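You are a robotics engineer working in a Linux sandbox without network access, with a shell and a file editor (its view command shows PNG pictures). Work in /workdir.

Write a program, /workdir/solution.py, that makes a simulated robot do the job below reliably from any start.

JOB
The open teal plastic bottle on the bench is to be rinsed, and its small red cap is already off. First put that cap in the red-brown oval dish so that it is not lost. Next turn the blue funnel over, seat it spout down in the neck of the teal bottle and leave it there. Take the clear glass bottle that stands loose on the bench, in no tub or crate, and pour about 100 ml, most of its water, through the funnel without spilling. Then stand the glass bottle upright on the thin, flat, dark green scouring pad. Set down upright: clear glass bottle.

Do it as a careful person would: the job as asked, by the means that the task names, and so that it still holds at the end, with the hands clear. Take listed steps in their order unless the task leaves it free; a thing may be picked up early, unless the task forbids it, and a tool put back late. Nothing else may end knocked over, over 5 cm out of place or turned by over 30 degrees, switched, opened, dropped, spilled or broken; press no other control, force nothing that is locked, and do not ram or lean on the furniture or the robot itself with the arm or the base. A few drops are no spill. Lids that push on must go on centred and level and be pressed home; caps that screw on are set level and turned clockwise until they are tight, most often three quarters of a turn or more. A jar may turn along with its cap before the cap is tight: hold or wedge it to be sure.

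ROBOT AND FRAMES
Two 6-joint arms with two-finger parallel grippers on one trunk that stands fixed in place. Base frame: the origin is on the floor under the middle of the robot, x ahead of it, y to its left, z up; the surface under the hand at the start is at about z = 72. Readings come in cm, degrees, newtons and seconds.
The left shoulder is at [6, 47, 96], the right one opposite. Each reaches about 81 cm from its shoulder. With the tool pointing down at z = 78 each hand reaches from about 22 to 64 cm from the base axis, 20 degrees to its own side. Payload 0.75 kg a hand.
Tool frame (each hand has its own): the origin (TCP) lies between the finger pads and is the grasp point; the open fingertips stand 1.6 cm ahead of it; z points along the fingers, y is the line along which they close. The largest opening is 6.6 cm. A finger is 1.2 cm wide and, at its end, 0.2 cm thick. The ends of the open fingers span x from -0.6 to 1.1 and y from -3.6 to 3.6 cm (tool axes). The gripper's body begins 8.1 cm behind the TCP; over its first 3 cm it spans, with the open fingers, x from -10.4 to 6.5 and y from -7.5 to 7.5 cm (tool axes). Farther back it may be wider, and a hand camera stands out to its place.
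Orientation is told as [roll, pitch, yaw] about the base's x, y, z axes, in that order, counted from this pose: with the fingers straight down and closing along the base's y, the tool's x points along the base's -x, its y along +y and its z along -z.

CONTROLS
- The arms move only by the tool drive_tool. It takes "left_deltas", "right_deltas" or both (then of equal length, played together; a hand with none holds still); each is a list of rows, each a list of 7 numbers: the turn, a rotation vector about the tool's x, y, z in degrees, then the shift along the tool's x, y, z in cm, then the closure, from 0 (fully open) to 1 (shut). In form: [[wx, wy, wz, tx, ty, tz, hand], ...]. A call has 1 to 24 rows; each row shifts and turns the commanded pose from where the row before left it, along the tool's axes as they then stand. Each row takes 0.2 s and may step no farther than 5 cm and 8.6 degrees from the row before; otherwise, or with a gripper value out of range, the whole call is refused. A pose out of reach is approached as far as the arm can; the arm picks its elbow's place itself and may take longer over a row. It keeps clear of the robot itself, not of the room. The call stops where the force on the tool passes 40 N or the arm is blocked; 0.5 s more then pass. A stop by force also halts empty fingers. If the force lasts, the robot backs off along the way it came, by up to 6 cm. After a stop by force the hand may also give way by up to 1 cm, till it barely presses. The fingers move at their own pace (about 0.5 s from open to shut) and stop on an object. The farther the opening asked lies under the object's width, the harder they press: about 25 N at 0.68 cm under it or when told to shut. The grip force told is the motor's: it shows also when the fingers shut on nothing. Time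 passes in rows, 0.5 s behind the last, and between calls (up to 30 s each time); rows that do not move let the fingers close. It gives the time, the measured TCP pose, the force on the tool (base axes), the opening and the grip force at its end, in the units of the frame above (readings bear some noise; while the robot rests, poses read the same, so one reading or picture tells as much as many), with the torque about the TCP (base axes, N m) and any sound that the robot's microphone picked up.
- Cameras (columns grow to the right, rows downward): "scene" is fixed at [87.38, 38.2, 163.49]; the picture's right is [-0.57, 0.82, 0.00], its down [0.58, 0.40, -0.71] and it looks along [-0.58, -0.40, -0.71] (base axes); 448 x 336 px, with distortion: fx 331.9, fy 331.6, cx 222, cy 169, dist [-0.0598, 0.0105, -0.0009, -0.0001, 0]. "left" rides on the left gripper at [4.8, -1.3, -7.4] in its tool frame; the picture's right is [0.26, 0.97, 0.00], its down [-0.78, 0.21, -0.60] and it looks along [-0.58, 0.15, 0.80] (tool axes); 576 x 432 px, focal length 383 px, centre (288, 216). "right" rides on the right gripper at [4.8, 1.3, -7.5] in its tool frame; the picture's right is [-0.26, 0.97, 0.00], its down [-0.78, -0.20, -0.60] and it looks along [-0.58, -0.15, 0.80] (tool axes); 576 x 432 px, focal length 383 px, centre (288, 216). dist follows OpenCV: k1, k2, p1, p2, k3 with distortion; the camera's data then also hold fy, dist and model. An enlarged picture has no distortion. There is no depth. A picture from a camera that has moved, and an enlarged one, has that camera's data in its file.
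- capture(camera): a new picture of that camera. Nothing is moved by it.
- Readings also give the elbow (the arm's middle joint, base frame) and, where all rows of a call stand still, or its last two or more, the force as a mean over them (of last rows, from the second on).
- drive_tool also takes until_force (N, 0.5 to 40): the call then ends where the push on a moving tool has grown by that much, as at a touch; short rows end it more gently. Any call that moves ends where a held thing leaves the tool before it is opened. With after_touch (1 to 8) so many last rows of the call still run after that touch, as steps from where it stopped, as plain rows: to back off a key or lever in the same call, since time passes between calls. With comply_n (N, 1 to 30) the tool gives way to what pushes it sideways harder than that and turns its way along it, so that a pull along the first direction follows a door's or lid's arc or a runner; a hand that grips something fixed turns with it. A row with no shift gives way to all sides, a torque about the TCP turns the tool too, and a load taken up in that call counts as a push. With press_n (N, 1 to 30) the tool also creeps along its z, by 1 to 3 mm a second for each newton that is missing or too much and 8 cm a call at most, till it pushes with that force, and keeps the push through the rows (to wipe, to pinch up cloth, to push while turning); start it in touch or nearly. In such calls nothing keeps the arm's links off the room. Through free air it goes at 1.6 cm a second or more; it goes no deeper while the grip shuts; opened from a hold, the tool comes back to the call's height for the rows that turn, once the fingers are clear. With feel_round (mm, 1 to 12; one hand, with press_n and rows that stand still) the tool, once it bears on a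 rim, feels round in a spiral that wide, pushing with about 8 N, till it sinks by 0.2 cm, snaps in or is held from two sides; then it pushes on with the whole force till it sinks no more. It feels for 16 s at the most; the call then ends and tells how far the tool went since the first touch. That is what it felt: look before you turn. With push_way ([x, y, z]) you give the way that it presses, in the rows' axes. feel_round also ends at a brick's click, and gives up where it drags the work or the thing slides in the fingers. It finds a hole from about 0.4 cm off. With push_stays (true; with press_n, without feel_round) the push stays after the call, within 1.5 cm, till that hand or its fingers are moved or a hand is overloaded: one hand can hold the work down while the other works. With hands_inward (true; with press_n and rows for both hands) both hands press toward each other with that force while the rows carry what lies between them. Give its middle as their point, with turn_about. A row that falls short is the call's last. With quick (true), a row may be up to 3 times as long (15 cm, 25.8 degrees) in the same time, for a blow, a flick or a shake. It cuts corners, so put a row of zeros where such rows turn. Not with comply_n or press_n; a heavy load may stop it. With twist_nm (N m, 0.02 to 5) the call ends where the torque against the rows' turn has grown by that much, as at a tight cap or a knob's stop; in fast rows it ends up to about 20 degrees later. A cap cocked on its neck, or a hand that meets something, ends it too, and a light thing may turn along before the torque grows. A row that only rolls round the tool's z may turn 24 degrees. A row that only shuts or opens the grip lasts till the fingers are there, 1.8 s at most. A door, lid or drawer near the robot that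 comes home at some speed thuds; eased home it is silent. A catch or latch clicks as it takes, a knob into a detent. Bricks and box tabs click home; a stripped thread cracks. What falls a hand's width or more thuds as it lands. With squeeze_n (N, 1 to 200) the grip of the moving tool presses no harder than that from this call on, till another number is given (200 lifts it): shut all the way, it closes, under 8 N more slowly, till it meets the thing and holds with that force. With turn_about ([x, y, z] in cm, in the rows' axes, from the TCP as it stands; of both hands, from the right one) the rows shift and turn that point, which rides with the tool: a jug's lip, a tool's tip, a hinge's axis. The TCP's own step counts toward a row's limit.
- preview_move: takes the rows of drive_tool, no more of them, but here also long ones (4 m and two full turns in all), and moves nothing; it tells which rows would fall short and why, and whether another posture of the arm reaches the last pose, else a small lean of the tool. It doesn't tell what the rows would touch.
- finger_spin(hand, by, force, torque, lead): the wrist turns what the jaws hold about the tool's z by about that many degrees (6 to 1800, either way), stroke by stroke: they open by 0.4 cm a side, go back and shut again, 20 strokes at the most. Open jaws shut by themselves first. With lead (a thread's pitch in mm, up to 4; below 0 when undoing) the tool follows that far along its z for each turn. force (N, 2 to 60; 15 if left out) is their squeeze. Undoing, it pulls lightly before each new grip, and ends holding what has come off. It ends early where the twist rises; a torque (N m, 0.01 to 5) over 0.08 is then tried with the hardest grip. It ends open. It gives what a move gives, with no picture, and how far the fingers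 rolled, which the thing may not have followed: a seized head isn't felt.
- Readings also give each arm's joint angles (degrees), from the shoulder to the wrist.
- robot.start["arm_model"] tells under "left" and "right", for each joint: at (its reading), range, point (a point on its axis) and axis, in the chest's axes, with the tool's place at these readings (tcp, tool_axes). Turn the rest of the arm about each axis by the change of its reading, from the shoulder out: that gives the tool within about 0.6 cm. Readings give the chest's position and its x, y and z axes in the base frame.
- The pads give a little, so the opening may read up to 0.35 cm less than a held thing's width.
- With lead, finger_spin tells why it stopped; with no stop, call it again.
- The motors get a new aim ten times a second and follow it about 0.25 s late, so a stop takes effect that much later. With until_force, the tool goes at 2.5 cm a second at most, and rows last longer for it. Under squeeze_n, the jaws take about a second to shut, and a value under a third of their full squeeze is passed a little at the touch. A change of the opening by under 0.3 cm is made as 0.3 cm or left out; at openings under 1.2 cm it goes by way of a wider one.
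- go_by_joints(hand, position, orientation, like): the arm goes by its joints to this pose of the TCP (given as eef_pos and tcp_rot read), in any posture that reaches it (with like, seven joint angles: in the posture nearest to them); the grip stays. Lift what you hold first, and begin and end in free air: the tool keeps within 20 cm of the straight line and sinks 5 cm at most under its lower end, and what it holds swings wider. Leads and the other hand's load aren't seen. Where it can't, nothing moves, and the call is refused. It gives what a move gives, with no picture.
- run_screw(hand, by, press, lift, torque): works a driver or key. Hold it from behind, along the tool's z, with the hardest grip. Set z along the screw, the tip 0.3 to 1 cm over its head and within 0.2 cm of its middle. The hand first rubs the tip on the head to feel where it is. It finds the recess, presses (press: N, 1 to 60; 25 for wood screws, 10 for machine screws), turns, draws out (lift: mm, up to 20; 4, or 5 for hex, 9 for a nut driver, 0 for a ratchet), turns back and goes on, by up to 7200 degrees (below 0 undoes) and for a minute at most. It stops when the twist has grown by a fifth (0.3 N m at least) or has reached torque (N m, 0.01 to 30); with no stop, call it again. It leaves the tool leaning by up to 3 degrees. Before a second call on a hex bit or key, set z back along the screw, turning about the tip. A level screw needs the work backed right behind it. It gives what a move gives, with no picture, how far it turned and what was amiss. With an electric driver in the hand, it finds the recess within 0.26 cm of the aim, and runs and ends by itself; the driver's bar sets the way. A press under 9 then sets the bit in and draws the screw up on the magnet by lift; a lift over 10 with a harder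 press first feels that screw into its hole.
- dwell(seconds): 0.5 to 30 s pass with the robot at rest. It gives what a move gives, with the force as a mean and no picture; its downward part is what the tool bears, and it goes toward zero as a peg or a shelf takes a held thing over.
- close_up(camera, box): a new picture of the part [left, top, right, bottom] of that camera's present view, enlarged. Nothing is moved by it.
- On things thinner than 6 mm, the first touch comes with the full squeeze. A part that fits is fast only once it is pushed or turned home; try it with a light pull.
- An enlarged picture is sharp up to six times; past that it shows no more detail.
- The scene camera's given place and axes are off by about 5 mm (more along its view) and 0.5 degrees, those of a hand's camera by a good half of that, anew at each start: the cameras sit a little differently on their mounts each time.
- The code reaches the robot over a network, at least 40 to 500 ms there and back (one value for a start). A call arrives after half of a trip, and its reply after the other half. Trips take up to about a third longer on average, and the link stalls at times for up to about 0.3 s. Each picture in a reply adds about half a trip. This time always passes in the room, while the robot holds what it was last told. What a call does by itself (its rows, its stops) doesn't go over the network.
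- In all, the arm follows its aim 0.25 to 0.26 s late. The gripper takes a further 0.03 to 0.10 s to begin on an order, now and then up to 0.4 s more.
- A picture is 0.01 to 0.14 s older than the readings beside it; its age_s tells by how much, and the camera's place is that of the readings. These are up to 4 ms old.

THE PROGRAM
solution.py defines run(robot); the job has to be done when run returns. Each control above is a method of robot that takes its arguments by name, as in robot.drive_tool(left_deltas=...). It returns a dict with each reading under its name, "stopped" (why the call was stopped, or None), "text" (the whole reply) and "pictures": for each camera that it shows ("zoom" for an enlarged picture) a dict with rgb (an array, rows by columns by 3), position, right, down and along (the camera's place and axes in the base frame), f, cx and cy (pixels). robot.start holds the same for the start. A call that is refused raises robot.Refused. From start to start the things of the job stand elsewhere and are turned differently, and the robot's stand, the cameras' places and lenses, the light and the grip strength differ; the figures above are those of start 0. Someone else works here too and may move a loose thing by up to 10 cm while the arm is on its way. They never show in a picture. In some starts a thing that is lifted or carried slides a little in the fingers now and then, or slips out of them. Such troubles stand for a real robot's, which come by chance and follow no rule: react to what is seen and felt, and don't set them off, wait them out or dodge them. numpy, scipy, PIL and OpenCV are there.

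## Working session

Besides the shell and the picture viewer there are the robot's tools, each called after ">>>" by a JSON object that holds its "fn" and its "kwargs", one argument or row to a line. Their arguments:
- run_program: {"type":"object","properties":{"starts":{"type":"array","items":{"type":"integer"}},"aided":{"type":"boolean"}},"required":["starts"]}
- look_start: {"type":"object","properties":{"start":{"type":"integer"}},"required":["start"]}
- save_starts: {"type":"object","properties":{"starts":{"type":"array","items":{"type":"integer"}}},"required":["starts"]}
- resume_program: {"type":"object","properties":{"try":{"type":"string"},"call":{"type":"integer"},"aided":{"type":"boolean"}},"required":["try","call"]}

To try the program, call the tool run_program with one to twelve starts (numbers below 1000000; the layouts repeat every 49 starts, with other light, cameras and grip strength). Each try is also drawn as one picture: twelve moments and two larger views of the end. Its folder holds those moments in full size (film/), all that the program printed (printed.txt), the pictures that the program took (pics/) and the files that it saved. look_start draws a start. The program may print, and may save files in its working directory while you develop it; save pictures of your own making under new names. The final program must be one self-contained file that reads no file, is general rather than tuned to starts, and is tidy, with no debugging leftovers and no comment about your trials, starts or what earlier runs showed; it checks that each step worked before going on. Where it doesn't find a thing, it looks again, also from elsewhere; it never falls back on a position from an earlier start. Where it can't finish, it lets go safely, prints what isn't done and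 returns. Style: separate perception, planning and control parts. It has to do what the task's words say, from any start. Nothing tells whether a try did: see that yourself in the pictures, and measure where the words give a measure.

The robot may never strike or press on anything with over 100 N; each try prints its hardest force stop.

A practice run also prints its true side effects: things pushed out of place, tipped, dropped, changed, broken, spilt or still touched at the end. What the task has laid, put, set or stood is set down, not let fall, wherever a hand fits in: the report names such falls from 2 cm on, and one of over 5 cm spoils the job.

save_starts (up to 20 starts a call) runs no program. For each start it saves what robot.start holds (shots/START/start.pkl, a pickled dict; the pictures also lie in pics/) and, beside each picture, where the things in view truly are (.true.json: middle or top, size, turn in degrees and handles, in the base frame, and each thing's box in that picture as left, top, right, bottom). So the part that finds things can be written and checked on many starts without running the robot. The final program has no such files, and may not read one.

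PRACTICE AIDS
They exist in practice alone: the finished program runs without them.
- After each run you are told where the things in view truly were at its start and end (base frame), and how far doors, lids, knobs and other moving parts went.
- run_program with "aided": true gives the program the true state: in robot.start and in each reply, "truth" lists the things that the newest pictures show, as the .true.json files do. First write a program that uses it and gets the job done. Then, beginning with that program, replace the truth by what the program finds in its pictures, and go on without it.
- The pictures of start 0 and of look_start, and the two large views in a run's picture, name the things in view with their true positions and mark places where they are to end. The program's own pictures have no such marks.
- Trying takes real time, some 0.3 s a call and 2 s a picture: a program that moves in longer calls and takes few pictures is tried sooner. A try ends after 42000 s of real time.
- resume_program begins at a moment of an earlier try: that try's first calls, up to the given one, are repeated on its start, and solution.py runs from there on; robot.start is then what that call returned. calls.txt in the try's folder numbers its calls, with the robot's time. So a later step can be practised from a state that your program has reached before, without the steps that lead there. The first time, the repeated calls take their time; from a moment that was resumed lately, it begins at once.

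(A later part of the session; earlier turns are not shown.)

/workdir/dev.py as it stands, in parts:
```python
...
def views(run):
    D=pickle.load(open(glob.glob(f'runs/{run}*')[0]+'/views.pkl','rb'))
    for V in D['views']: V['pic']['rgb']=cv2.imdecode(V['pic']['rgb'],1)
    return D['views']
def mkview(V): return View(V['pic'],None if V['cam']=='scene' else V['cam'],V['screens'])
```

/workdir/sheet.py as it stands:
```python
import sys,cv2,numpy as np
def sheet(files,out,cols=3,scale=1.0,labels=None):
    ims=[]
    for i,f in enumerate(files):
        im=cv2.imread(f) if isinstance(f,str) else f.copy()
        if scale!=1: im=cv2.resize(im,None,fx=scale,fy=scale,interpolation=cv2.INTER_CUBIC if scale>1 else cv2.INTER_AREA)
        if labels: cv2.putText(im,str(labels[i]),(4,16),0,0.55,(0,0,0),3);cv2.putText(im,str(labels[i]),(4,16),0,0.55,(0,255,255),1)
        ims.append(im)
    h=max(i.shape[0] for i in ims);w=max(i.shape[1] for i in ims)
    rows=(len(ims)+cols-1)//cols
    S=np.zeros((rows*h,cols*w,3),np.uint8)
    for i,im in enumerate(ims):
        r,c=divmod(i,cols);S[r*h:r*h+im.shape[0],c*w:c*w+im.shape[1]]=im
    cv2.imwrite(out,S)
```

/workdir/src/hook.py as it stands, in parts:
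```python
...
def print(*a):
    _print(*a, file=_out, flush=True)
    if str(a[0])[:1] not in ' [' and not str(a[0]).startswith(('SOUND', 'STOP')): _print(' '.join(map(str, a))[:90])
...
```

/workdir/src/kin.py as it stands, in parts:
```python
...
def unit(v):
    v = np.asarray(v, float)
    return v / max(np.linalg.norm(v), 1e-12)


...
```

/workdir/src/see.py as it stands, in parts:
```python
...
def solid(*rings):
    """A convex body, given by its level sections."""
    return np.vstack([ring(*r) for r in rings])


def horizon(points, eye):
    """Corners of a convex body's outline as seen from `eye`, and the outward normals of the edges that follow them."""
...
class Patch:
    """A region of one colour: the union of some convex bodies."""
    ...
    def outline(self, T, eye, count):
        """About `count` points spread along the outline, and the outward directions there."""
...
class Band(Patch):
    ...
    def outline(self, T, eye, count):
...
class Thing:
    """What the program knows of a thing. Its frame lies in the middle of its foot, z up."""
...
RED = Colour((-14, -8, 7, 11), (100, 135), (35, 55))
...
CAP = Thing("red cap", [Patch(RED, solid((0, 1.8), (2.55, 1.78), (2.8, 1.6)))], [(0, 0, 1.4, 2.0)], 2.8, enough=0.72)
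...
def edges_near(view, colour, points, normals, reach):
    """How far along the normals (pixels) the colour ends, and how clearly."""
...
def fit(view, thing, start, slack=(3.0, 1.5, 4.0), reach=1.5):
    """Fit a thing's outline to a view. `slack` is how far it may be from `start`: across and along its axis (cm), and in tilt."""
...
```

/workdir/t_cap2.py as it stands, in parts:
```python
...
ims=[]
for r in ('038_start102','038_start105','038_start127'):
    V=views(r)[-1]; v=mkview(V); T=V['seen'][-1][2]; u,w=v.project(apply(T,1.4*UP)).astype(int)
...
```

View /workdir/tmp/a.png

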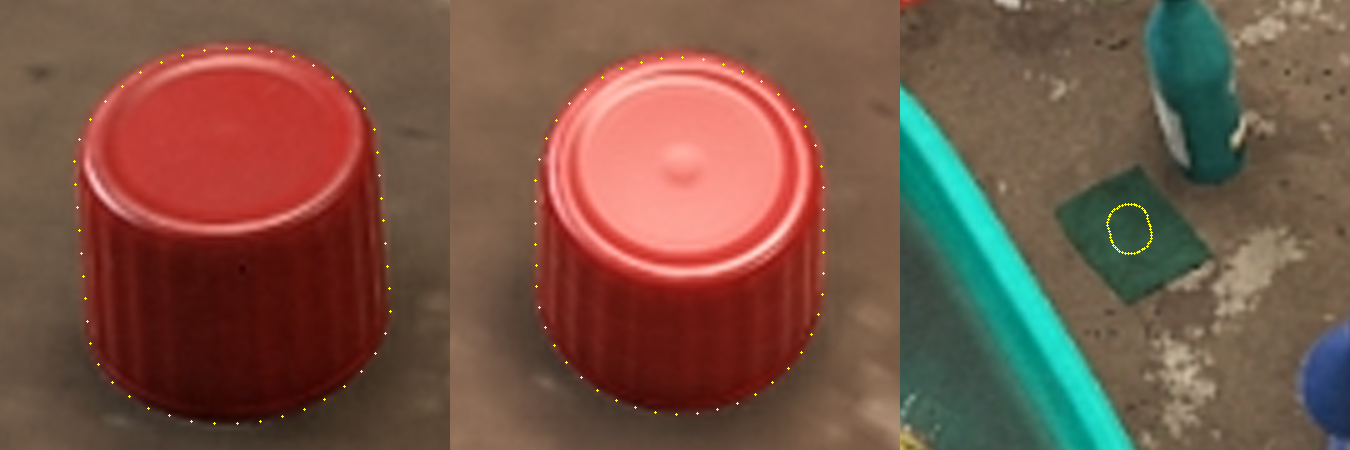

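```bash
cd /workdir && cat > t_cap3.py <<'E'
from dev import *
from scipy.optimize import least_squares
np.set_printoptions(precision=2,suppress=True,linewidth=200)
data=[]
for r in ('038_start102','038_start105'):
    for V in views(r)[-2:]:
        v=mkview(V); T=V['seen'][-1][2]; P,N=CAP.patches[0].outline(T,v.eye,200); o,s=edges_near(v,RED,P,N,3)
        E=(P+N*(o*np.linalg.norm(P-v.eye,axis=1)/v.f)[:,None])[s>0.3]; ray=unit(T[:3,3]-v.eye); data.append((v,E,v.eye+ray*(72-v.eye[2])/ray[2]))
def res(x):
    body=solid((0,x[0]),(2.6,x[1]),(2.8,x[2])); out=[]
    for k,(v,E,p) in enumerate(data):
        c,n=horizon(body+p+[*x[3+2*k:5+2*k],0],v.eye); out.append(((E-v.eye)@n.T).max(1))
    return np.concatenate(out)
r=least_squares(res,[1.8,1.75,1.6]+[0]*8,loss='soft_l1',f_scale=0.02); print(r.x[:3],np.std(r.fun))
for name,body in (('old',CAP.patches[0].bodies[0]),('new',solid((0,r.x[0]),(2.6,r.x[1]),(2.8,r.x[2])))):
    th=Thing('c',[Patch(RED,body)],CAP.balls,2.8); d=[]
    for run in '036_start100 036_start101 036_start102 036_start104 036_start105 036_start106 036_start107 036_start109 036_start116 036_start127 036_start138 031_start108 031_start110 031_start112'.split():
        Vs=[V for V in views(run) if [s[:2] for s in V['seen']]==[('track','red cap')]][:2]
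        z=[fit(mkview(V),th,V['seen'][0][2],(1.6,1.6,2),0.5).T[2,3] for V in Vs]; d.append(z)
    d=np.array(d); print(name,d[:,1],'diff',d[:,1]-d[:,0])
E
python t_cap3.py
```

```text
[1.77 1.64 1.54] 0.0435421952128834
old [71.36 71.34 70.63 71.93 71.7  71.87 70.98 71.71 71.78 71.8  70.53 71.05 71.89 72.14] diff [0.62 0.74 0.94 0.05 0.34 0.63 0.58 0.28 0.31 0.91 0.2  0.85 0.24 0.3 ]
new [71.95 71.98 71.44 72.13 72.2  72.32 71.76 72.23 72.16 72.66 71.35 71.33 72.38 72.69] diff [ 0.29  0.52  0.37 -0.17  0.04  0.23  0.4   0.11 -0.11  0.44  0.2   0.32  0.05  0.2 ]
```

```bash
cd /workdir && wc -l src/*.py && cat build.sh && cat src/kin.py src/cam.py
```

```text
   122 src/arm.py
    79 src/cam.py
    32 src/e1.py
    22 src/e2.py
    32 src/e3.py
    54 src/e4.py
    14 src/e5.py
    13 src/e6.py
    18 src/e7.py
    21 src/e8.py
    23 src/e9.py
    31 src/exp2.py
    61 src/exp_common.py
    71 src/fit0.py
    29 src/g1.py
    96 src/hook.py
   355 src/job.py
   153 src/kin.py
   159 src/look.py
   252 src/plan.py
   308 src/see.py
    63 src/water.py
    83 src/ways.py
     7 src/x1.py
  2098 total
#!/bin/sh
cd /workdir; cat src/kin.py src/cam.py > solution.py
for f in see water plan ways arm look job $*; do printf '\n\n' >> solution.py; cat src/$f.py >> solution.py; done
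python -m py_compile solution.py
from collections import namedtuple
from contextlib import suppress
from copy import copy
from itertools import product

import cv2
import numpy as np
from scipy.ndimage import gaussian_filter1d, map_coordinates
from scipy.optimize import brentq
from scipy.spatial.distance import cdist
from scipy.spatial.transform import Rotation

UP = np.array([0.0, 0.0, 1.0])
TOOL_DOWN = np.diag([-1.0, 1.0, -1.0])


def unit(v):
    v = np.asarray(v, float)
    return v / max(np.linalg.norm(v), 1e-12)


def turn(axis, degrees):
    """Rotation matrix for a turn about an axis."""
    x, y, z = unit(axis)
    k = np.array([[0, -z, y], [z, 0, -x], [-y, x, 0]])
    a = np.radians(degrees)
    return np.eye(3) + np.sin(a) * k + (1 - np.cos(a)) * k @ k


def rotvec(R):
    return Rotation.from_matrix(R).as_rotvec(degrees=True)


def from_rotvec(w):
    return Rotation.from_rotvec(w, degrees=True).as_matrix()


def pose(R, p):
    T = np.eye(4)
    T[:3, :3], T[:3, 3] = R, p
    return T


def inverse(T):
    return pose(T[:3, :3].T, -T[:3, :3].T @ T[:3, 3])


def apply(T, points):
    return np.asarray(points, float) @ T[:3, :3].T + T[:3, 3]


def lean(T):
    return np.degrees(np.arccos(np.clip(T[2, 2], -1, 1)))


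def wrap(degrees):
    return (degrees + 180.0) % 360.0 - 180.0


def pose_from_reading(position, angles):
    return pose(Rotation.from_euler("xyz", angles, degrees=True).as_matrix() @ TOOL_DOWN, position)


def about_y(degrees):
    c, s = np.cos(np.radians(degrees)), np.sin(np.radians(degrees))
    o, i = np.zeros_like(c), np.ones_like(c)
    return np.stack([c, o, s, o, i, o, -s, o, c], -1).reshape(np.shape(c) + (3, 3))


def about_z(degrees):
    c, s = np.cos(np.radians(degrees)), np.sin(np.radians(degrees))
    o, i = np.zeros_like(c), np.ones_like(c)
    return np.stack([c, -s, o, s, c, o, o, o, i], -1).reshape(np.shape(c) + (3, 3))


class Kinematics:
    """Closed-form kinematics of one arm: waist, shoulder, elbow and a roll-pitch-roll wrist."""

    JOINTS = [0, 1, 3, 4, 5, 6]

    def __init__(self, model, chest):
        T, points, axes = np.eye(4), [], []
        for j in self.JOINTS:
            point, axis = np.array(model["point"][j]), model["axis"][j]
            points.append(apply(T, point))
            axes.append(T[:3, :3] @ axis)
            R = turn(axis, -model["at"][j])
            T = T @ pose(R, point - R @ point)
        self.shoulder = points[1] + chest
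        self.upper = points[2] - points[1]
        self.fore = np.linalg.norm(points[4] - points[2])
        self.hand = np.linalg.norm(apply(T, model["tcp"]) - points[4])
        self.sign = np.sign([axis[np.argmax(np.abs(axis))] for axis in axes])
        self.limits = np.array(model["range"])[self.JOINTS]

    def frames(self, q):
        """Elbow, wrist, and the tool's position and axes, for joint angles of shape (..., 6)."""
        q = np.moveaxis(np.asarray(q, float) * self.sign, -1, 0)
        R = about_z(q[0]) @ about_y(q[1])
        elbow = self.shoulder + R @ self.upper
        R = R @ about_y(q[2])
        wrist = elbow + self.fore * R[..., 2]
        R = R @ about_z(q[3]) @ about_y(q[4]) @ about_z(q[5])
        return elbow, wrist, wrist + self.hand * R[..., 2], R

    def forward(self, q):
        _, _, tcp, R = self.frames(q)
        return pose(R, tcp)

    def solutions(self, T, margin=3.0):
        """The joint angles (none, one or two sets) that put the tool at T."""
        x, y, h = T[:3, 3] - self.hand * T[:3, 2] - self.shoulder
        upper, span = np.linalg.norm(self.upper), np.sqrt(x * x + y * y + h * h)
        if not 8.0 < span < upper + self.fore - 0.8:
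            return []
        lean = np.degrees(np.arctan2(self.upper[0], self.upper[2]))
        rise = np.degrees(np.arccos((upper ** 2 + span ** 2 - self.fore ** 2) / (2 * upper * span)))
        bend = np.degrees(np.arccos((span ** 2 - upper ** 2 - self.fore ** 2) / (2 * upper * self.fore)))
        waist = np.degrees(np.arctan2(y, x))
        shoulder = np.degrees(np.arctan2(np.hypot(x, y), h)) - rise - lean
        elbow = bend + lean
        W = (about_z(waist) @ about_y(shoulder + elbow)).T @ T[:3, :3]
        roll = np.degrees(np.arctan2(W[1, 2], W[0, 2]))
        pitch = np.degrees(np.arccos(np.clip(W[2, 2], -1, 1)))
        spin = np.degrees(np.arctan2(W[2, 1], -W[2, 0]))
        found = []
        for wrist in ((roll, pitch, spin), (roll + 180, -pitch, spin + 180)):
            q = wrap(np.array((waist, shoulder, elbow) + wrist) * self.sign)
            if np.all(q > self.limits[:, 0] + margin) and np.all(q < self.limits[:, 1] - margin):
                found.append(q)
        return found

    def nearest(self, T, like, margin=3.0):
        found = self.solutions(T, margin)
        return min(found, key=lambda q: np.abs(q - like).sum()) if found else None


def tool_axes(azimuth, dip):
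    """Tool axes with the fingers pointing along `azimuth`, `dip` degrees below level, and closing level."""
    return about_z(azimuth) @ about_y(90.0 + dip)


def distance(A, B):
    """How far two poses lie apart, in cm and in degrees."""
    return np.linalg.norm(A[:3, 3] - B[:3, 3]), np.linalg.norm(rotvec(A[:3, :3].T @ B[:3, :3]))


def straight(A, B, stride):
    """Poses from just after A up to B, about `stride` cm or 3 * `stride` degrees apart."""
    shift, twist = distance(A, B)
    n = max(1, int(np.ceil(max(shift, twist / 3) / stride)))
    w = rotvec(A[:3, :3].T @ B[:3, :3])
    return [pose(A[:3, :3] @ from_rotvec(w * k / n), A[:3, 3] + (B[:3, 3] - A[:3, 3]) * k / n) for k in range(1, n + 1)]
BENCH, BENCH_EDGE = 72.0, 20.0  # the height of its top, and how far ahead it begins


def ramp(x, a, b):
    return np.clip((x - a) / (b - a), 0.0, 1.0)


class Colour:
    """A range of hue (degrees), saturation and brightness (0 to 255), with soft borders."""

    def __init__(self, hue, saturation, brightness=(12, 25), too_vivid=(300, 301)):
        self.hue, self.saturation, self.brightness, self.too_vivid = hue, saturation, brightness, too_vivid

    def likeness(self, h, s, v):
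        a, b, c, d = self.hue
        h = b + wrap(h - b)
        vivid = ramp(s, *self.too_vivid) * ramp(v, 30, 60)
        return ramp(h, a, b) * ramp(h, d, c) * ramp(s, *self.saturation) * ramp(v, *self.brightness) * (1 - vivid)


class View:
    """A picture with its camera; `frame` takes camera axes (right, down, along) to the base frame."""

    def __init__(self, picture, hand=None, screens=()):
        self.rgb = np.ascontiguousarray(picture["rgb"], np.uint8)
        axes = np.array([picture["right"], picture["down"], picture["along"]], float).T
        self.frame = pose(Rotation.from_matrix(axes).as_matrix(), picture["position"])
        self.eye = self.frame[:3, 3]
        self.f = float(picture["f"])
        self.K = np.array([[self.f, 0, picture["cx"]], [0, picture.get("fy", self.f), picture["cy"]], [0, 0, 1]], float)
        self.dist = np.array(picture.get("dist", np.zeros(5)), float)
        self.height, self.width = self.rgb.shape[:2]
        self.hand = hand
        self.smooth = cv2.GaussianBlur(self.rgb.astype(np.float32), (0, 0), 0.7)
        h, s, v = np.moveaxis(cv2.cvtColor(self.smooth, cv2.COLOR_RGB2HSV), -1, 0)
        self.hsv = h, 255 * s, v
        self.maps = {}
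        self.open = np.ones((self.height, self.width), np.float32)
        for points in screens:
            self.screen(points)

    def project(self, points):
        """Pixels of points; those behind or far beside the camera land far outside the picture."""
        p = apply(inverse(self.frame), points)
        depth = np.maximum(p[..., 2], 1e-3)
        x, y = p[..., 0] / depth, p[..., 1] / depth
        shrink = np.minimum(1.0, 20.0 / np.maximum(np.hypot(x, y), 1e-9))
        x, y = x * shrink, y * shrink
        if self.dist.any():
            k1, k2, p1, p2, _ = self.dist
            r2 = np.minimum(x * x + y * y, 1.5)
            gain = 1 + k1 * r2 + k2 * r2 * r2
            x, y = x * gain + 2 * p1 * x * y + p2 * (r2 + 2 * x * x), y * gain + p1 * (r2 + 2 * y * y) + 2 * p2 * x * y
        return np.stack([self.K[0, 0] * x + self.K[0, 2] - 0.5, self.K[1, 1] * y + self.K[1, 2] - 0.5], -1)

    def rays(self, pixels):
        flat = np.asarray(pixels, float).reshape(-1, 1, 2) + 0.5
        xy = cv2.undistortPoints(flat, self.K, self.dist).reshape(-1, 2)
        d = np.c_[xy, np.ones(len(xy))] @ self.frame[:3, :3].T
        return (d / np.linalg.norm(d, axis=1, keepdims=True)).reshape(np.shape(pixels)[:-1] + (3,))

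    def screen(self, points, margin=3):
        """Mark the part of the picture that a convex body hides."""
        hull = cv2.convexHull(np.round(self.project(points)).astype(np.int32))
        cv2.fillConvexPoly(self.open, hull, 0.0)
        cv2.polylines(self.open, [hull], True, 0.0, 2 * margin + 1)

    def likeness(self, colour):
        if colour not in self.maps:
            self.maps[colour] = colour.likeness(*self.hsv).astype(np.float32)
        return self.maps[colour]

    def sample(self, image, points):
        """Values of an image of this view at a table of points; zero outside the picture."""
        uv = self.project(points).astype(np.float32)
        return cv2.remap(image, uv[..., 0], uv[..., 1], cv2.INTER_LINEAR)

    def shows(self, points):
        return self.sample(self.open, np.reshape(points, (-1, 1, 3))).reshape(np.shape(points)[:-1]) > 0.99
```

```bash
cd /workdir && cat src/see.py
```

```text
def ring(height, a, b=None, squareness=2.0, count=48):
    t = np.linspace(0, 2 * np.pi, count, endpoint=False)
    c, s = np.cos(t), np.sin(t)
    x, y = np.sign(c) * np.abs(c) ** (2 / squareness), np.sign(s) * np.abs(s) ** (2 / squareness)
    return np.c_[a * x, (a if b is None else b) * y, np.full(count, float(height))]


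def solid(*rings):
    """A convex body, given by its level sections."""
    return np.vstack([ring(*r) for r in rings])


def horizon(points, eye):
    """Corners of a convex body's outline as seen from `eye`, and the outward normals of the edges that follow them."""
    d = points - eye
    d /= np.linalg.norm(d, axis=1, keepdims=True)
    middle = unit(d.mean(0))
    u = unit(np.cross(middle, [0.3, 0.5, 0.81]))
    flat = np.c_[d @ u, d @ np.cross(middle, u)] / np.maximum(d @ middle, 0.02)[:, None]
    order = cv2.convexHull((flat * 1000).astype(np.float32), returnPoints=False)[:, 0]
    normals = np.cross(d[order], np.roll(d[order], -1, 0))
    normals /= np.linalg.norm(normals, axis=1, keepdims=True) + 1e-15
    return points[order], normals * -np.sign(normals @ middle)[:, None]


class Patch:
    """A region of one colour: the union of some convex bodies."""

    def __init__(self, colour, *bodies):
        self.colour, self.bodies = colour, bodies

    def outline(self, T, eye, count):
        """About `count` points spread along the outline, and the outward directions there."""
        hulls = [horizon(apply(T, body), eye) for body in self.bodies]
        runs = [np.r_[0, np.cumsum(np.linalg.norm(np.cross(np.roll(p, -1, 0) - p, p - eye), axis=1))] for p, _ in hulls]
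        step = sum(run[-1] for run in runs) / count
        points, normals = [], []
        for k, ((corners, outward), run) in enumerate(zip(hulls, runs)):
            at = np.interp(np.arange(0, run[-1], step), run, np.arange(len(run)))
            edge = np.minimum(at.astype(int), len(corners) - 1)
            p = corners[edge] + (at - edge)[:, None] * (np.roll(corners, -1, 0) - corners)[edge]
            beside = p + 0.08 * outward[edge] - eye
            free = np.ones(len(p), bool)
            for _, other in hulls[:k] + hulls[k + 1:]:
                free &= (beside @ other.T).max(1) > 0
            points.append(p[free])
            normals.append(outward[edge][free])
        return np.vstack(points), np.vstack(normals)


class Band(Patch):
    """The near half of a strip round a cylinder."""

    def __init__(self, colour, radius, low, high):
        super().__init__(colour)
        self.radius, self.low, self.high = radius, low, high

    def outline(self, T, eye, count):
        x, y, _ = apply(inverse(T), eye)
        half = np.arccos(min(self.radius / np.hypot(x, y), 0.99))
        along = np.arctan2(y, x) + half * np.linspace(-0.75, 0.75, count // 4)
        points, edges, ways = [], [], []
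        for a, heights, up in ((along, self.high, 1), (along, self.low, -1),
                               (np.arctan2(y, x) + half, np.linspace(self.low + 0.3, self.high - 0.3, count // 4), 0),
                               (np.arctan2(y, x) - half, np.linspace(self.low + 0.3, self.high - 0.3, count // 4), 0)):
            a, heights = np.broadcast_arrays(a, heights)
            out = np.c_[np.cos(a), np.sin(a), 0 * a]
            points.append(self.radius * out + heights[:, None] * UP)
            edges.append(np.cross(UP, out) if up else 0 * out + UP)
            ways.append(0 * out + up * UP if up else out)
        points, edges, ways = apply(T, np.vstack(points)), np.vstack(edges) @ T[:3, :3].T, np.vstack(ways) @ T[:3, :3].T
        normals = np.cross(edges, points - eye)
        normals /= np.linalg.norm(normals, axis=1, keepdims=True)
        return points, normals * np.sign(np.sum(normals * ways, 1))[:, None]


class Thing:
    """What the program knows of a thing. Its frame lies in the middle of its foot, z up."""

    def __init__(self, name, patches, balls, height, yaws=(0,), enough=0.55):
        self.name, self.patches, self.height, self.yaws, self.enough = name, patches, height, yaws, enough
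        self.balls = np.array(balls, float)


def balls_round(height, a, b, radius, count):
    return [(*p, radius) for p in ring(height, a, b, count=count)]


RED = Colour((-14, -8, 7, 11), (100, 135), (35, 55))
RED_BROWN = Colour((-2, 3, 14, 19), (80, 115), (20, 35))
BLUE = Colour((200, 210, 250, 262), (25, 55))
TEAL = Colour((156, 166, 196, 206), (30, 60), (8, 16), too_vivid=(185, 235))
DARK_GREEN = Colour((100, 118, 163, 172), (30, 50))
YELLOW_GREEN = Colour((35, 41, 120, 135), (85, 125), (30, 50))
CUSHION = Colour((230, 245, 345, 355), (20, 40), (5, 12))
GEAR_COLOURS = Colour((-20, -10, 20, 26), (140, 170)), Colour((140, 150, 240, 250), (130, 160))

CAP = Thing("red cap", [Patch(RED, solid((0, 1.8), (2.55, 1.78), (2.8, 1.6)))], [(0, 0, 1.4, 2.0)], 2.8, enough=0.72)
DISH = Thing("oval dish", [Patch(RED_BROWN, solid((0, 6.8, 3.4, 2.8), (2.8, 8.4, 4.8, 2.8)))],
             balls_round(1.7, 7.4, 4.0, 1.3, 16), 3.0, range(0, 180, 20))
FUNNEL = Thing("funnel", [Patch(BLUE, solid((0, 5.75), (0.7, 5.75)), solid((0.7, 5.42), (7.56, 0.78)),
                                 solid((7.56, 0.78), (12.5, 0.57)))],
               balls_round(0.9, 4.8, 4.8, 1.1, 12) + [(0, 0, 2.6, 3.4), (0, 0, 6, 1.6), (0, 0, 9, 0.9), (0, 0, 11.8, 0.7)], 12.5)
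BOTTLE = Thing("teal bottle", [Patch(TEAL, solid((0, 4.1, 3.2, 2.6), (0.8, 4.4, 3.5, 2.6), (16.4, 4.4, 3.5, 2.6),
                                                 (17.9, 3.75, 3.1, 2.6), (22.3, 1.73)),
                                     solid((22.3, 1.73), (23.1, 1.51)), solid((23.1, 1.51), (24.5, 1.51)))],
               [(0, 0, z, 4.6) for z in (3, 6, 9, 12, 15)] + [(0, 0, 19.5, 3.0), (0, 0, 22.5, 2.0), (0, 0, 24.8, 1.9)], 24.5, (0, 45, 90, 135))
GLASS = Thing("glass bottle", [Band(YELLOW_GREEN, 2.95, 3.1, 6.66)],
              [(0, 0, z, 3.2) for z in (2.5, 5, 7.5, 10, 13, 16)] + [(0, 0, 19, 2.2), (0, 0, 21.5, 1.9)], 22.8, enough=0.42)
PAD = Thing("scouring pad", [Patch(DARK_GREEN, solid((0, 6.25, 4.4, 30), (0.5, 6.25, 4.4, 30)))], [(0, 0, 0, 0.5)], 0.5, range(0, 180, 20))
THINGS = (BOTTLE, GLASS, FUNNEL, DISH, CAP, PAD)


def finger_bodies(gap):
    """The two fingers as convex bodies in the tool's frame."""
    corners = np.array([(-0.3, 0, 1.7), (1.15, 0, 1.7), (-0.3, 0.35, 1.7), (1.15, 0.35, 1.7),
                        (-1.3, 0, -4), (2.6, 0, -4), (-1.3, 2.4, -4), (2.6, 2.4, -4), (-1.6, 0, -7), (2.6, 0, -7)])
    return [(corners + [0, gap / 2 - 0.08, 0]) * [1, side, 1] for side in (1, -1)]


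class Sighting:
    """A thing's pose as one view shows it; `support` is the share of its outline in view that lies on an edge."""

    def __init__(self, T, view, support, in_view):
        self.T, self.view, self.support, self.in_view = T, view, support, in_view
        self.range = np.linalg.norm(T[:3, 3] - view.eye)
        self.doubt = 1.3 if view.hand is None else 0.4 + 0.05 * self.range


def search(view, thing, places, turns, keep):
    """The likeliest poses among these places and turns, by the thing's colour inside and outside its outline."""
    patch = thing.patches[0]
    likeness = view.likeness(patch.colour)
    tiles = np.round((places - places.mean(0)) / 12.0)
    found = []
    for tile in np.unique(tiles, axis=0):
        here = places[np.all(tiles == tile, axis=1)]
        for R in turns:
            points, normals = patch.outline(pose(R, here.mean(0)), view.eye, 64)
            points, middle = points - here.mean(0), points.mean(0) - here.mean(0)
            tinted = view.sample(likeness, here[:, None] + (points[::4] + middle) / 2).mean(1)
            tinted += view.sample(likeness, here[:, None] + (points - 0.4 * normals)[::2]).mean(1)
            some = here[tinted > 0.1]
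            if len(some):
                at = some[:, None] + points
                shown = view.sample(view.open, at)
                inner, outer = view.sample(likeness, at - 0.4 * normals), view.sample(likeness, at + 0.7 * normals)
                core = view.sample(likeness, (at + some[:, None] + middle) / 2)
                score = np.sum(shown * (0.8 * inner + 0.2 * core - 0.7 * outer), 1) / (shown.sum(1) + 0.15 * len(points))
                found.append((score.max(), pose(R, some[score.argmax()])))
    best = []
    for score, T in sorted(found, key=lambda a: -a[0]):
        if score > 0.12 and len(best) < keep and all(distance(T, other)[0] > 4 for other in best):
            best.append(T)
    return best


def edges_near(view, colour, points, normals, reach):
    """How far along the normals (pixels) the colour ends, and how clearly."""
    scale = np.linalg.norm(points - view.eye, axis=1) / view.f
    step = max(0.25, reach / 12)
    width = max(3, round(1.5 / step))
    t = step * np.arange(-12 - width, 13 + width)
    line = points[:, None] + normals[:, None] * (scale[:, None] * t)[..., None]
    total = np.cumsum(view.sample(view.likeness(colour), line), 1)
    inner, outer = (total[:, width:-width] - total[:, :-2 * width]) / width, (total[:, 2 * width:] - total[:, width:-width]) / width
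    t = t[width:-width]
    shown = view.sample(view.open, line)
    shown = shown[:, :-2 * width] * shown[:, 2 * width:] > 0.98
    strength = (inner - outer) * shown
    best = np.argmax(strength * (1 - 0.4 * (t / reach) ** 2), 1)
    rows = np.arange(len(points))
    if reach > 3:
        return t[best] + step / 2, strength[rows, best]
    rgb = view.sample(view.smooth, line)
    contrast = np.linalg.norm(rgb[:, width + 2:2 - width] - rgb[:, width - 2:-2 - width], axis=-1)
    sharp = np.argmax(contrast * (np.abs(t - t[best][:, None]) < 2.1), 1)
    return t[sharp], strength[rows, best]


def fit(view, thing, start, slack=(3.0, 1.5, 4.0), reach=1.5):
    """Fit a thing's outline to a view. `slack` is how far it may be from `start`: across and along its axis (cm), and in tilt."""
    T, middle = start, [0, 0, thing.height / 2]
    (across, along, tilt), axes = slack, start[:3, :3]
    prior = 1 / np.array([across, across, along, *np.radians([tilt, tilt, 30.0 if len(thing.yaws) > 1 else 0.01])])
    widest = reach * view.f / np.linalg.norm(apply(T, middle) - view.eye)
    for pixels in [r for r in (48, 24, 24, 12, 12, 6, 6) if r < max(1.5 * widest, 7)] + [3, 3]:
        rows, offsets, shown, total = [], [], 0, 0
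        centre = apply(T, middle)
        for patch in thing.patches:
            points, normals = patch.outline(T, view.eye, 160)
            offset, strength = edges_near(view, patch.colour, points, normals, pixels)
            gain = view.f / np.linalg.norm(points - view.eye, axis=1)
            rows.append((np.c_[normals @ axes, np.cross(points - centre, normals) @ axes] * gain[:, None])[strength > 0.3])
            offsets.append(offset[strength > 0.3])
            shown, total = shown + view.shows(points).sum(), total + len(points)
        J, e = np.vstack(rows), np.concatenate(offsets)
        if len(e) < 8:
            return Sighting(T, view, 0.0, shown / total)
        moved = np.r_[(centre - apply(start, middle)) @ axes, np.radians(rotvec(axes.T @ T[:3, :3]))]
        x = np.zeros(6)
        for spread in (pixels, pixels / 2, pixels / 3, pixels / 4, pixels / 4):
            w = 0.1 / (pixels / 4) ** 2 / (1 + ((e - J @ x) / spread) ** 2)
            x = np.linalg.solve(J.T @ (J * w[:, None]) + np.diag(prior ** 2), J.T @ (w * e) - prior ** 2 * moved)
        R = axes @ from_rotvec(np.degrees(moved[3:] + x[3:]))
        T = pose(R, centre + axes @ x[:3] - R @ middle)
    tolerance = 1.2 + 0.04 * np.linalg.norm(J[:, :3], axis=1)
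    return Sighting(T, view, np.sum(np.abs(e - J @ x) < tolerance) / max(shown, 1), shown / total)


def spot(view, thing, places):
    """A sighting of a thing that stands on the bench at one of the places, or None."""
    slack = (3.0, 0.6, 1.0) if view.hand is None else (3.0, 2.0, 4.0)
    seen = [fit(view, thing, T, slack) for T in search(view, thing, places, [about_z(yaw) for yaw in thing.yaws], 3)]
    seen = [s for s in seen if s.support > thing.enough and s.in_view > 0.55 and abs(s.T[2, 3] - BENCH) < 1.5 + 0.07 * s.range]
    return max(seen, key=lambda s: s.support, default=None)


def track(view, thing, T, spread, turns=None, tilt=4.0):
    """A sighting of a thing within about `spread` cm of where it is expected, or None."""
    steps = np.linspace(-spread, spread, 17)
    across = np.stack(np.meshgrid(steps, steps), -1).reshape(-1, 2) @ view.frame[:3, :2].T
    along = spread * unit(T[:3, 3] - view.eye)
    starts = [start for depth in (0, -0.6, 0.6)
              for start in search(view, thing, T[:3, 3] + depth * along + across, turns or [T[:3, :3]], 1)]
    seen = [fit(view, thing, start, (spread, spread, tilt), reach) for start in starts + [T] for reach in (0.5, 1.2)]
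    seen = [s for s in seen if s.support > 0.45 and s.in_view > 0.1 and distance(s.T, T)[0] < 2 * spread + 0.03 * s.range]
    return max(seen, key=lambda s: s.support - 0.02 * distance(s.T, T)[0] / spread, default=None)


def near_wall(view, T, radius, heights, angles):
    """A table of points on a cylinder about the z axis of T, in that frame; the angles count from the side facing the camera."""
    x, y, _ = apply(inverse(T), view.eye)
    z, angle = np.meshgrid(heights, np.arctan2(y, x) + angles, indexing="ij")
    return np.stack([radius * np.cos(angle), radius * np.sin(angle), z], -1)


def slid_glass(view, T):
    """The pose of the held glass bottle, which may have slid along its axis since it was at T, or None."""
    label, slides = GLASS.patches[0], np.arange(-4.0, 4.5, 0.025)
    wall = near_wall(view, T, label.radius, label.high + slides, np.linspace(-0.7, 0.7, 40))
    total = np.cumsum(view.sample(view.likeness(label.colour), apply(T, wall)).mean(1))
    top_edge = (total[12:-24] - total[:-36]) / 12 - (total[36:] - total[12:-24]) / 24
    return T @ pose(np.eye(3), slides[12 + top_edge.argmax()] * UP) if top_edge.max() > 0.4 else None


Offset = namedtuple("Offset", "vector pairs")


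def offset_between(views, first, second, spread):
    """From a point on one thing to a point on another, each given as (thing, expected pose, point), by the views that show both.

    A camera's own error cancels in this. Returns the offset with each such view's two sightings, or None."""
    weight, total, pairs = np.zeros((3, 3)), np.zeros(3), []
    for view in views:
        a, b = (track(view, thing, T, spread, tilt=6.0) for thing, T, _ in (first, second))
        if a and b:
            start, end = apply(a.T, first[2]), apply(b.T, second[2])
            ray = unit(end - view.eye)
            W = np.eye(3) - (1 - (5 / b.range) ** 2) * np.outer(ray, ray)
            weight, total = weight + W, total + W @ (end - start)
            pairs.append((a, b))
    return Offset(np.linalg.solve(weight, total), pairs) if pairs else None


def parallax(offset):
    """The widest angle between the views that went into an offset."""
    rays = np.array([unit(seen.T[:3, 3] - seen.view.eye) for seen, _ in offset.pairs])
    return np.degrees(np.arccos(min(np.abs(rays @ rays.T).min(), 1.0)))


def cap_in_dish(view, dish):
    """A sighting of the cap on the floor of the dish, against which it stands out by its brightness alone, or None."""
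    floor = apply(dish, np.vstack([ring(0.5, a, a / 2) for a in (2, 4, 6)]))
    dark = np.median(view.sample(view.hsv[2], floor[:, None])[view.shows(floor)]) if view.shows(floor).any() else 255.0
    bright = Colour((-14, -8, 12, 16), (80, 110), (1.2 * dark, 1.45 * dark))
    top = Thing(CAP.name, [Patch(bright, solid((2.6, 1.7), (2.8, 1.65)))], CAP.balls, CAP.height)
    places = apply(dish, bench_grid((-6, 6.1), (-3, 3.1), 0.4).reshape(-1, 3) + (0.4 - BENCH) * UP)
    seen = [fit(view, top, T, (1.0, 0.7, 4.0), 0.5) for T in search(view, top, places, [dish[:3, :3]], 2)]
    return max((s for s in seen if s.support > 0.45 and s.in_view > 0.5), key=lambda s: s.support, default=None)


def bench_grid(xs, ys, step):
    return np.stack(np.meshgrid(np.arange(*xs, step), np.arange(*ys, step), BENCH, indexing="ij"), -1)[:, :, 0]


def find_clutter(views, cells, poses):
    """The bench cells that every view of them shows covered by crates or tubs, which are large and strongly coloured.

    `poses` are those of the job's things, which do not count."""
    seen, bare = np.zeros(cells.shape[:2], bool), np.zeros(cells.shape[:2], bool)
    for view in views:
        for thing, T in poses.items():
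            view.screen(apply(T, np.vstack(thing.patches[0].bodies or [solid((0, 3), (thing.height, 2))])), 8 if view.hand else 3)
        gear = np.zeros_like(view.open)
        for colour in GEAR_COLOURS:
            vivid = cv2.morphologyEx(np.uint8(view.likeness(colour) * view.open > 0.5), cv2.MORPH_OPEN, np.ones((3, 3), np.uint8))
            for contour in cv2.findContours(vivid, cv2.RETR_EXTERNAL, cv2.CHAIN_APPROX_SIMPLE)[0]:
                if cv2.contourArea(cv2.convexHull(contour)) > (0.06 * view.f) ** 2:
                    cv2.fillConvexPoly(gear, cv2.convexHull(contour), 1.0)
        shown, covered = view.shows(cells), view.sample(gear, cells) > 0.5
        seen |= shown & covered
        bare |= shown & ~covered & (view.sample(cv2.blur(view.likeness(CUSHION), (9, 9)), cells) < 0.2)
    for T in poses.values():
        bare |= np.linalg.norm(cells - T[:3, 3], axis=-1) < 10
    taken = cv2.morphologyEx(np.uint8(seen & ~bare & (cells[..., 0] > BENCH_EDGE)), cv2.MORPH_OPEN, np.ones((3, 3), np.uint8))
    _, blobs = cv2.connectedComponents(taken)
    return taken * (np.bincount(blobs.ravel()) > 25)[blobs]
```

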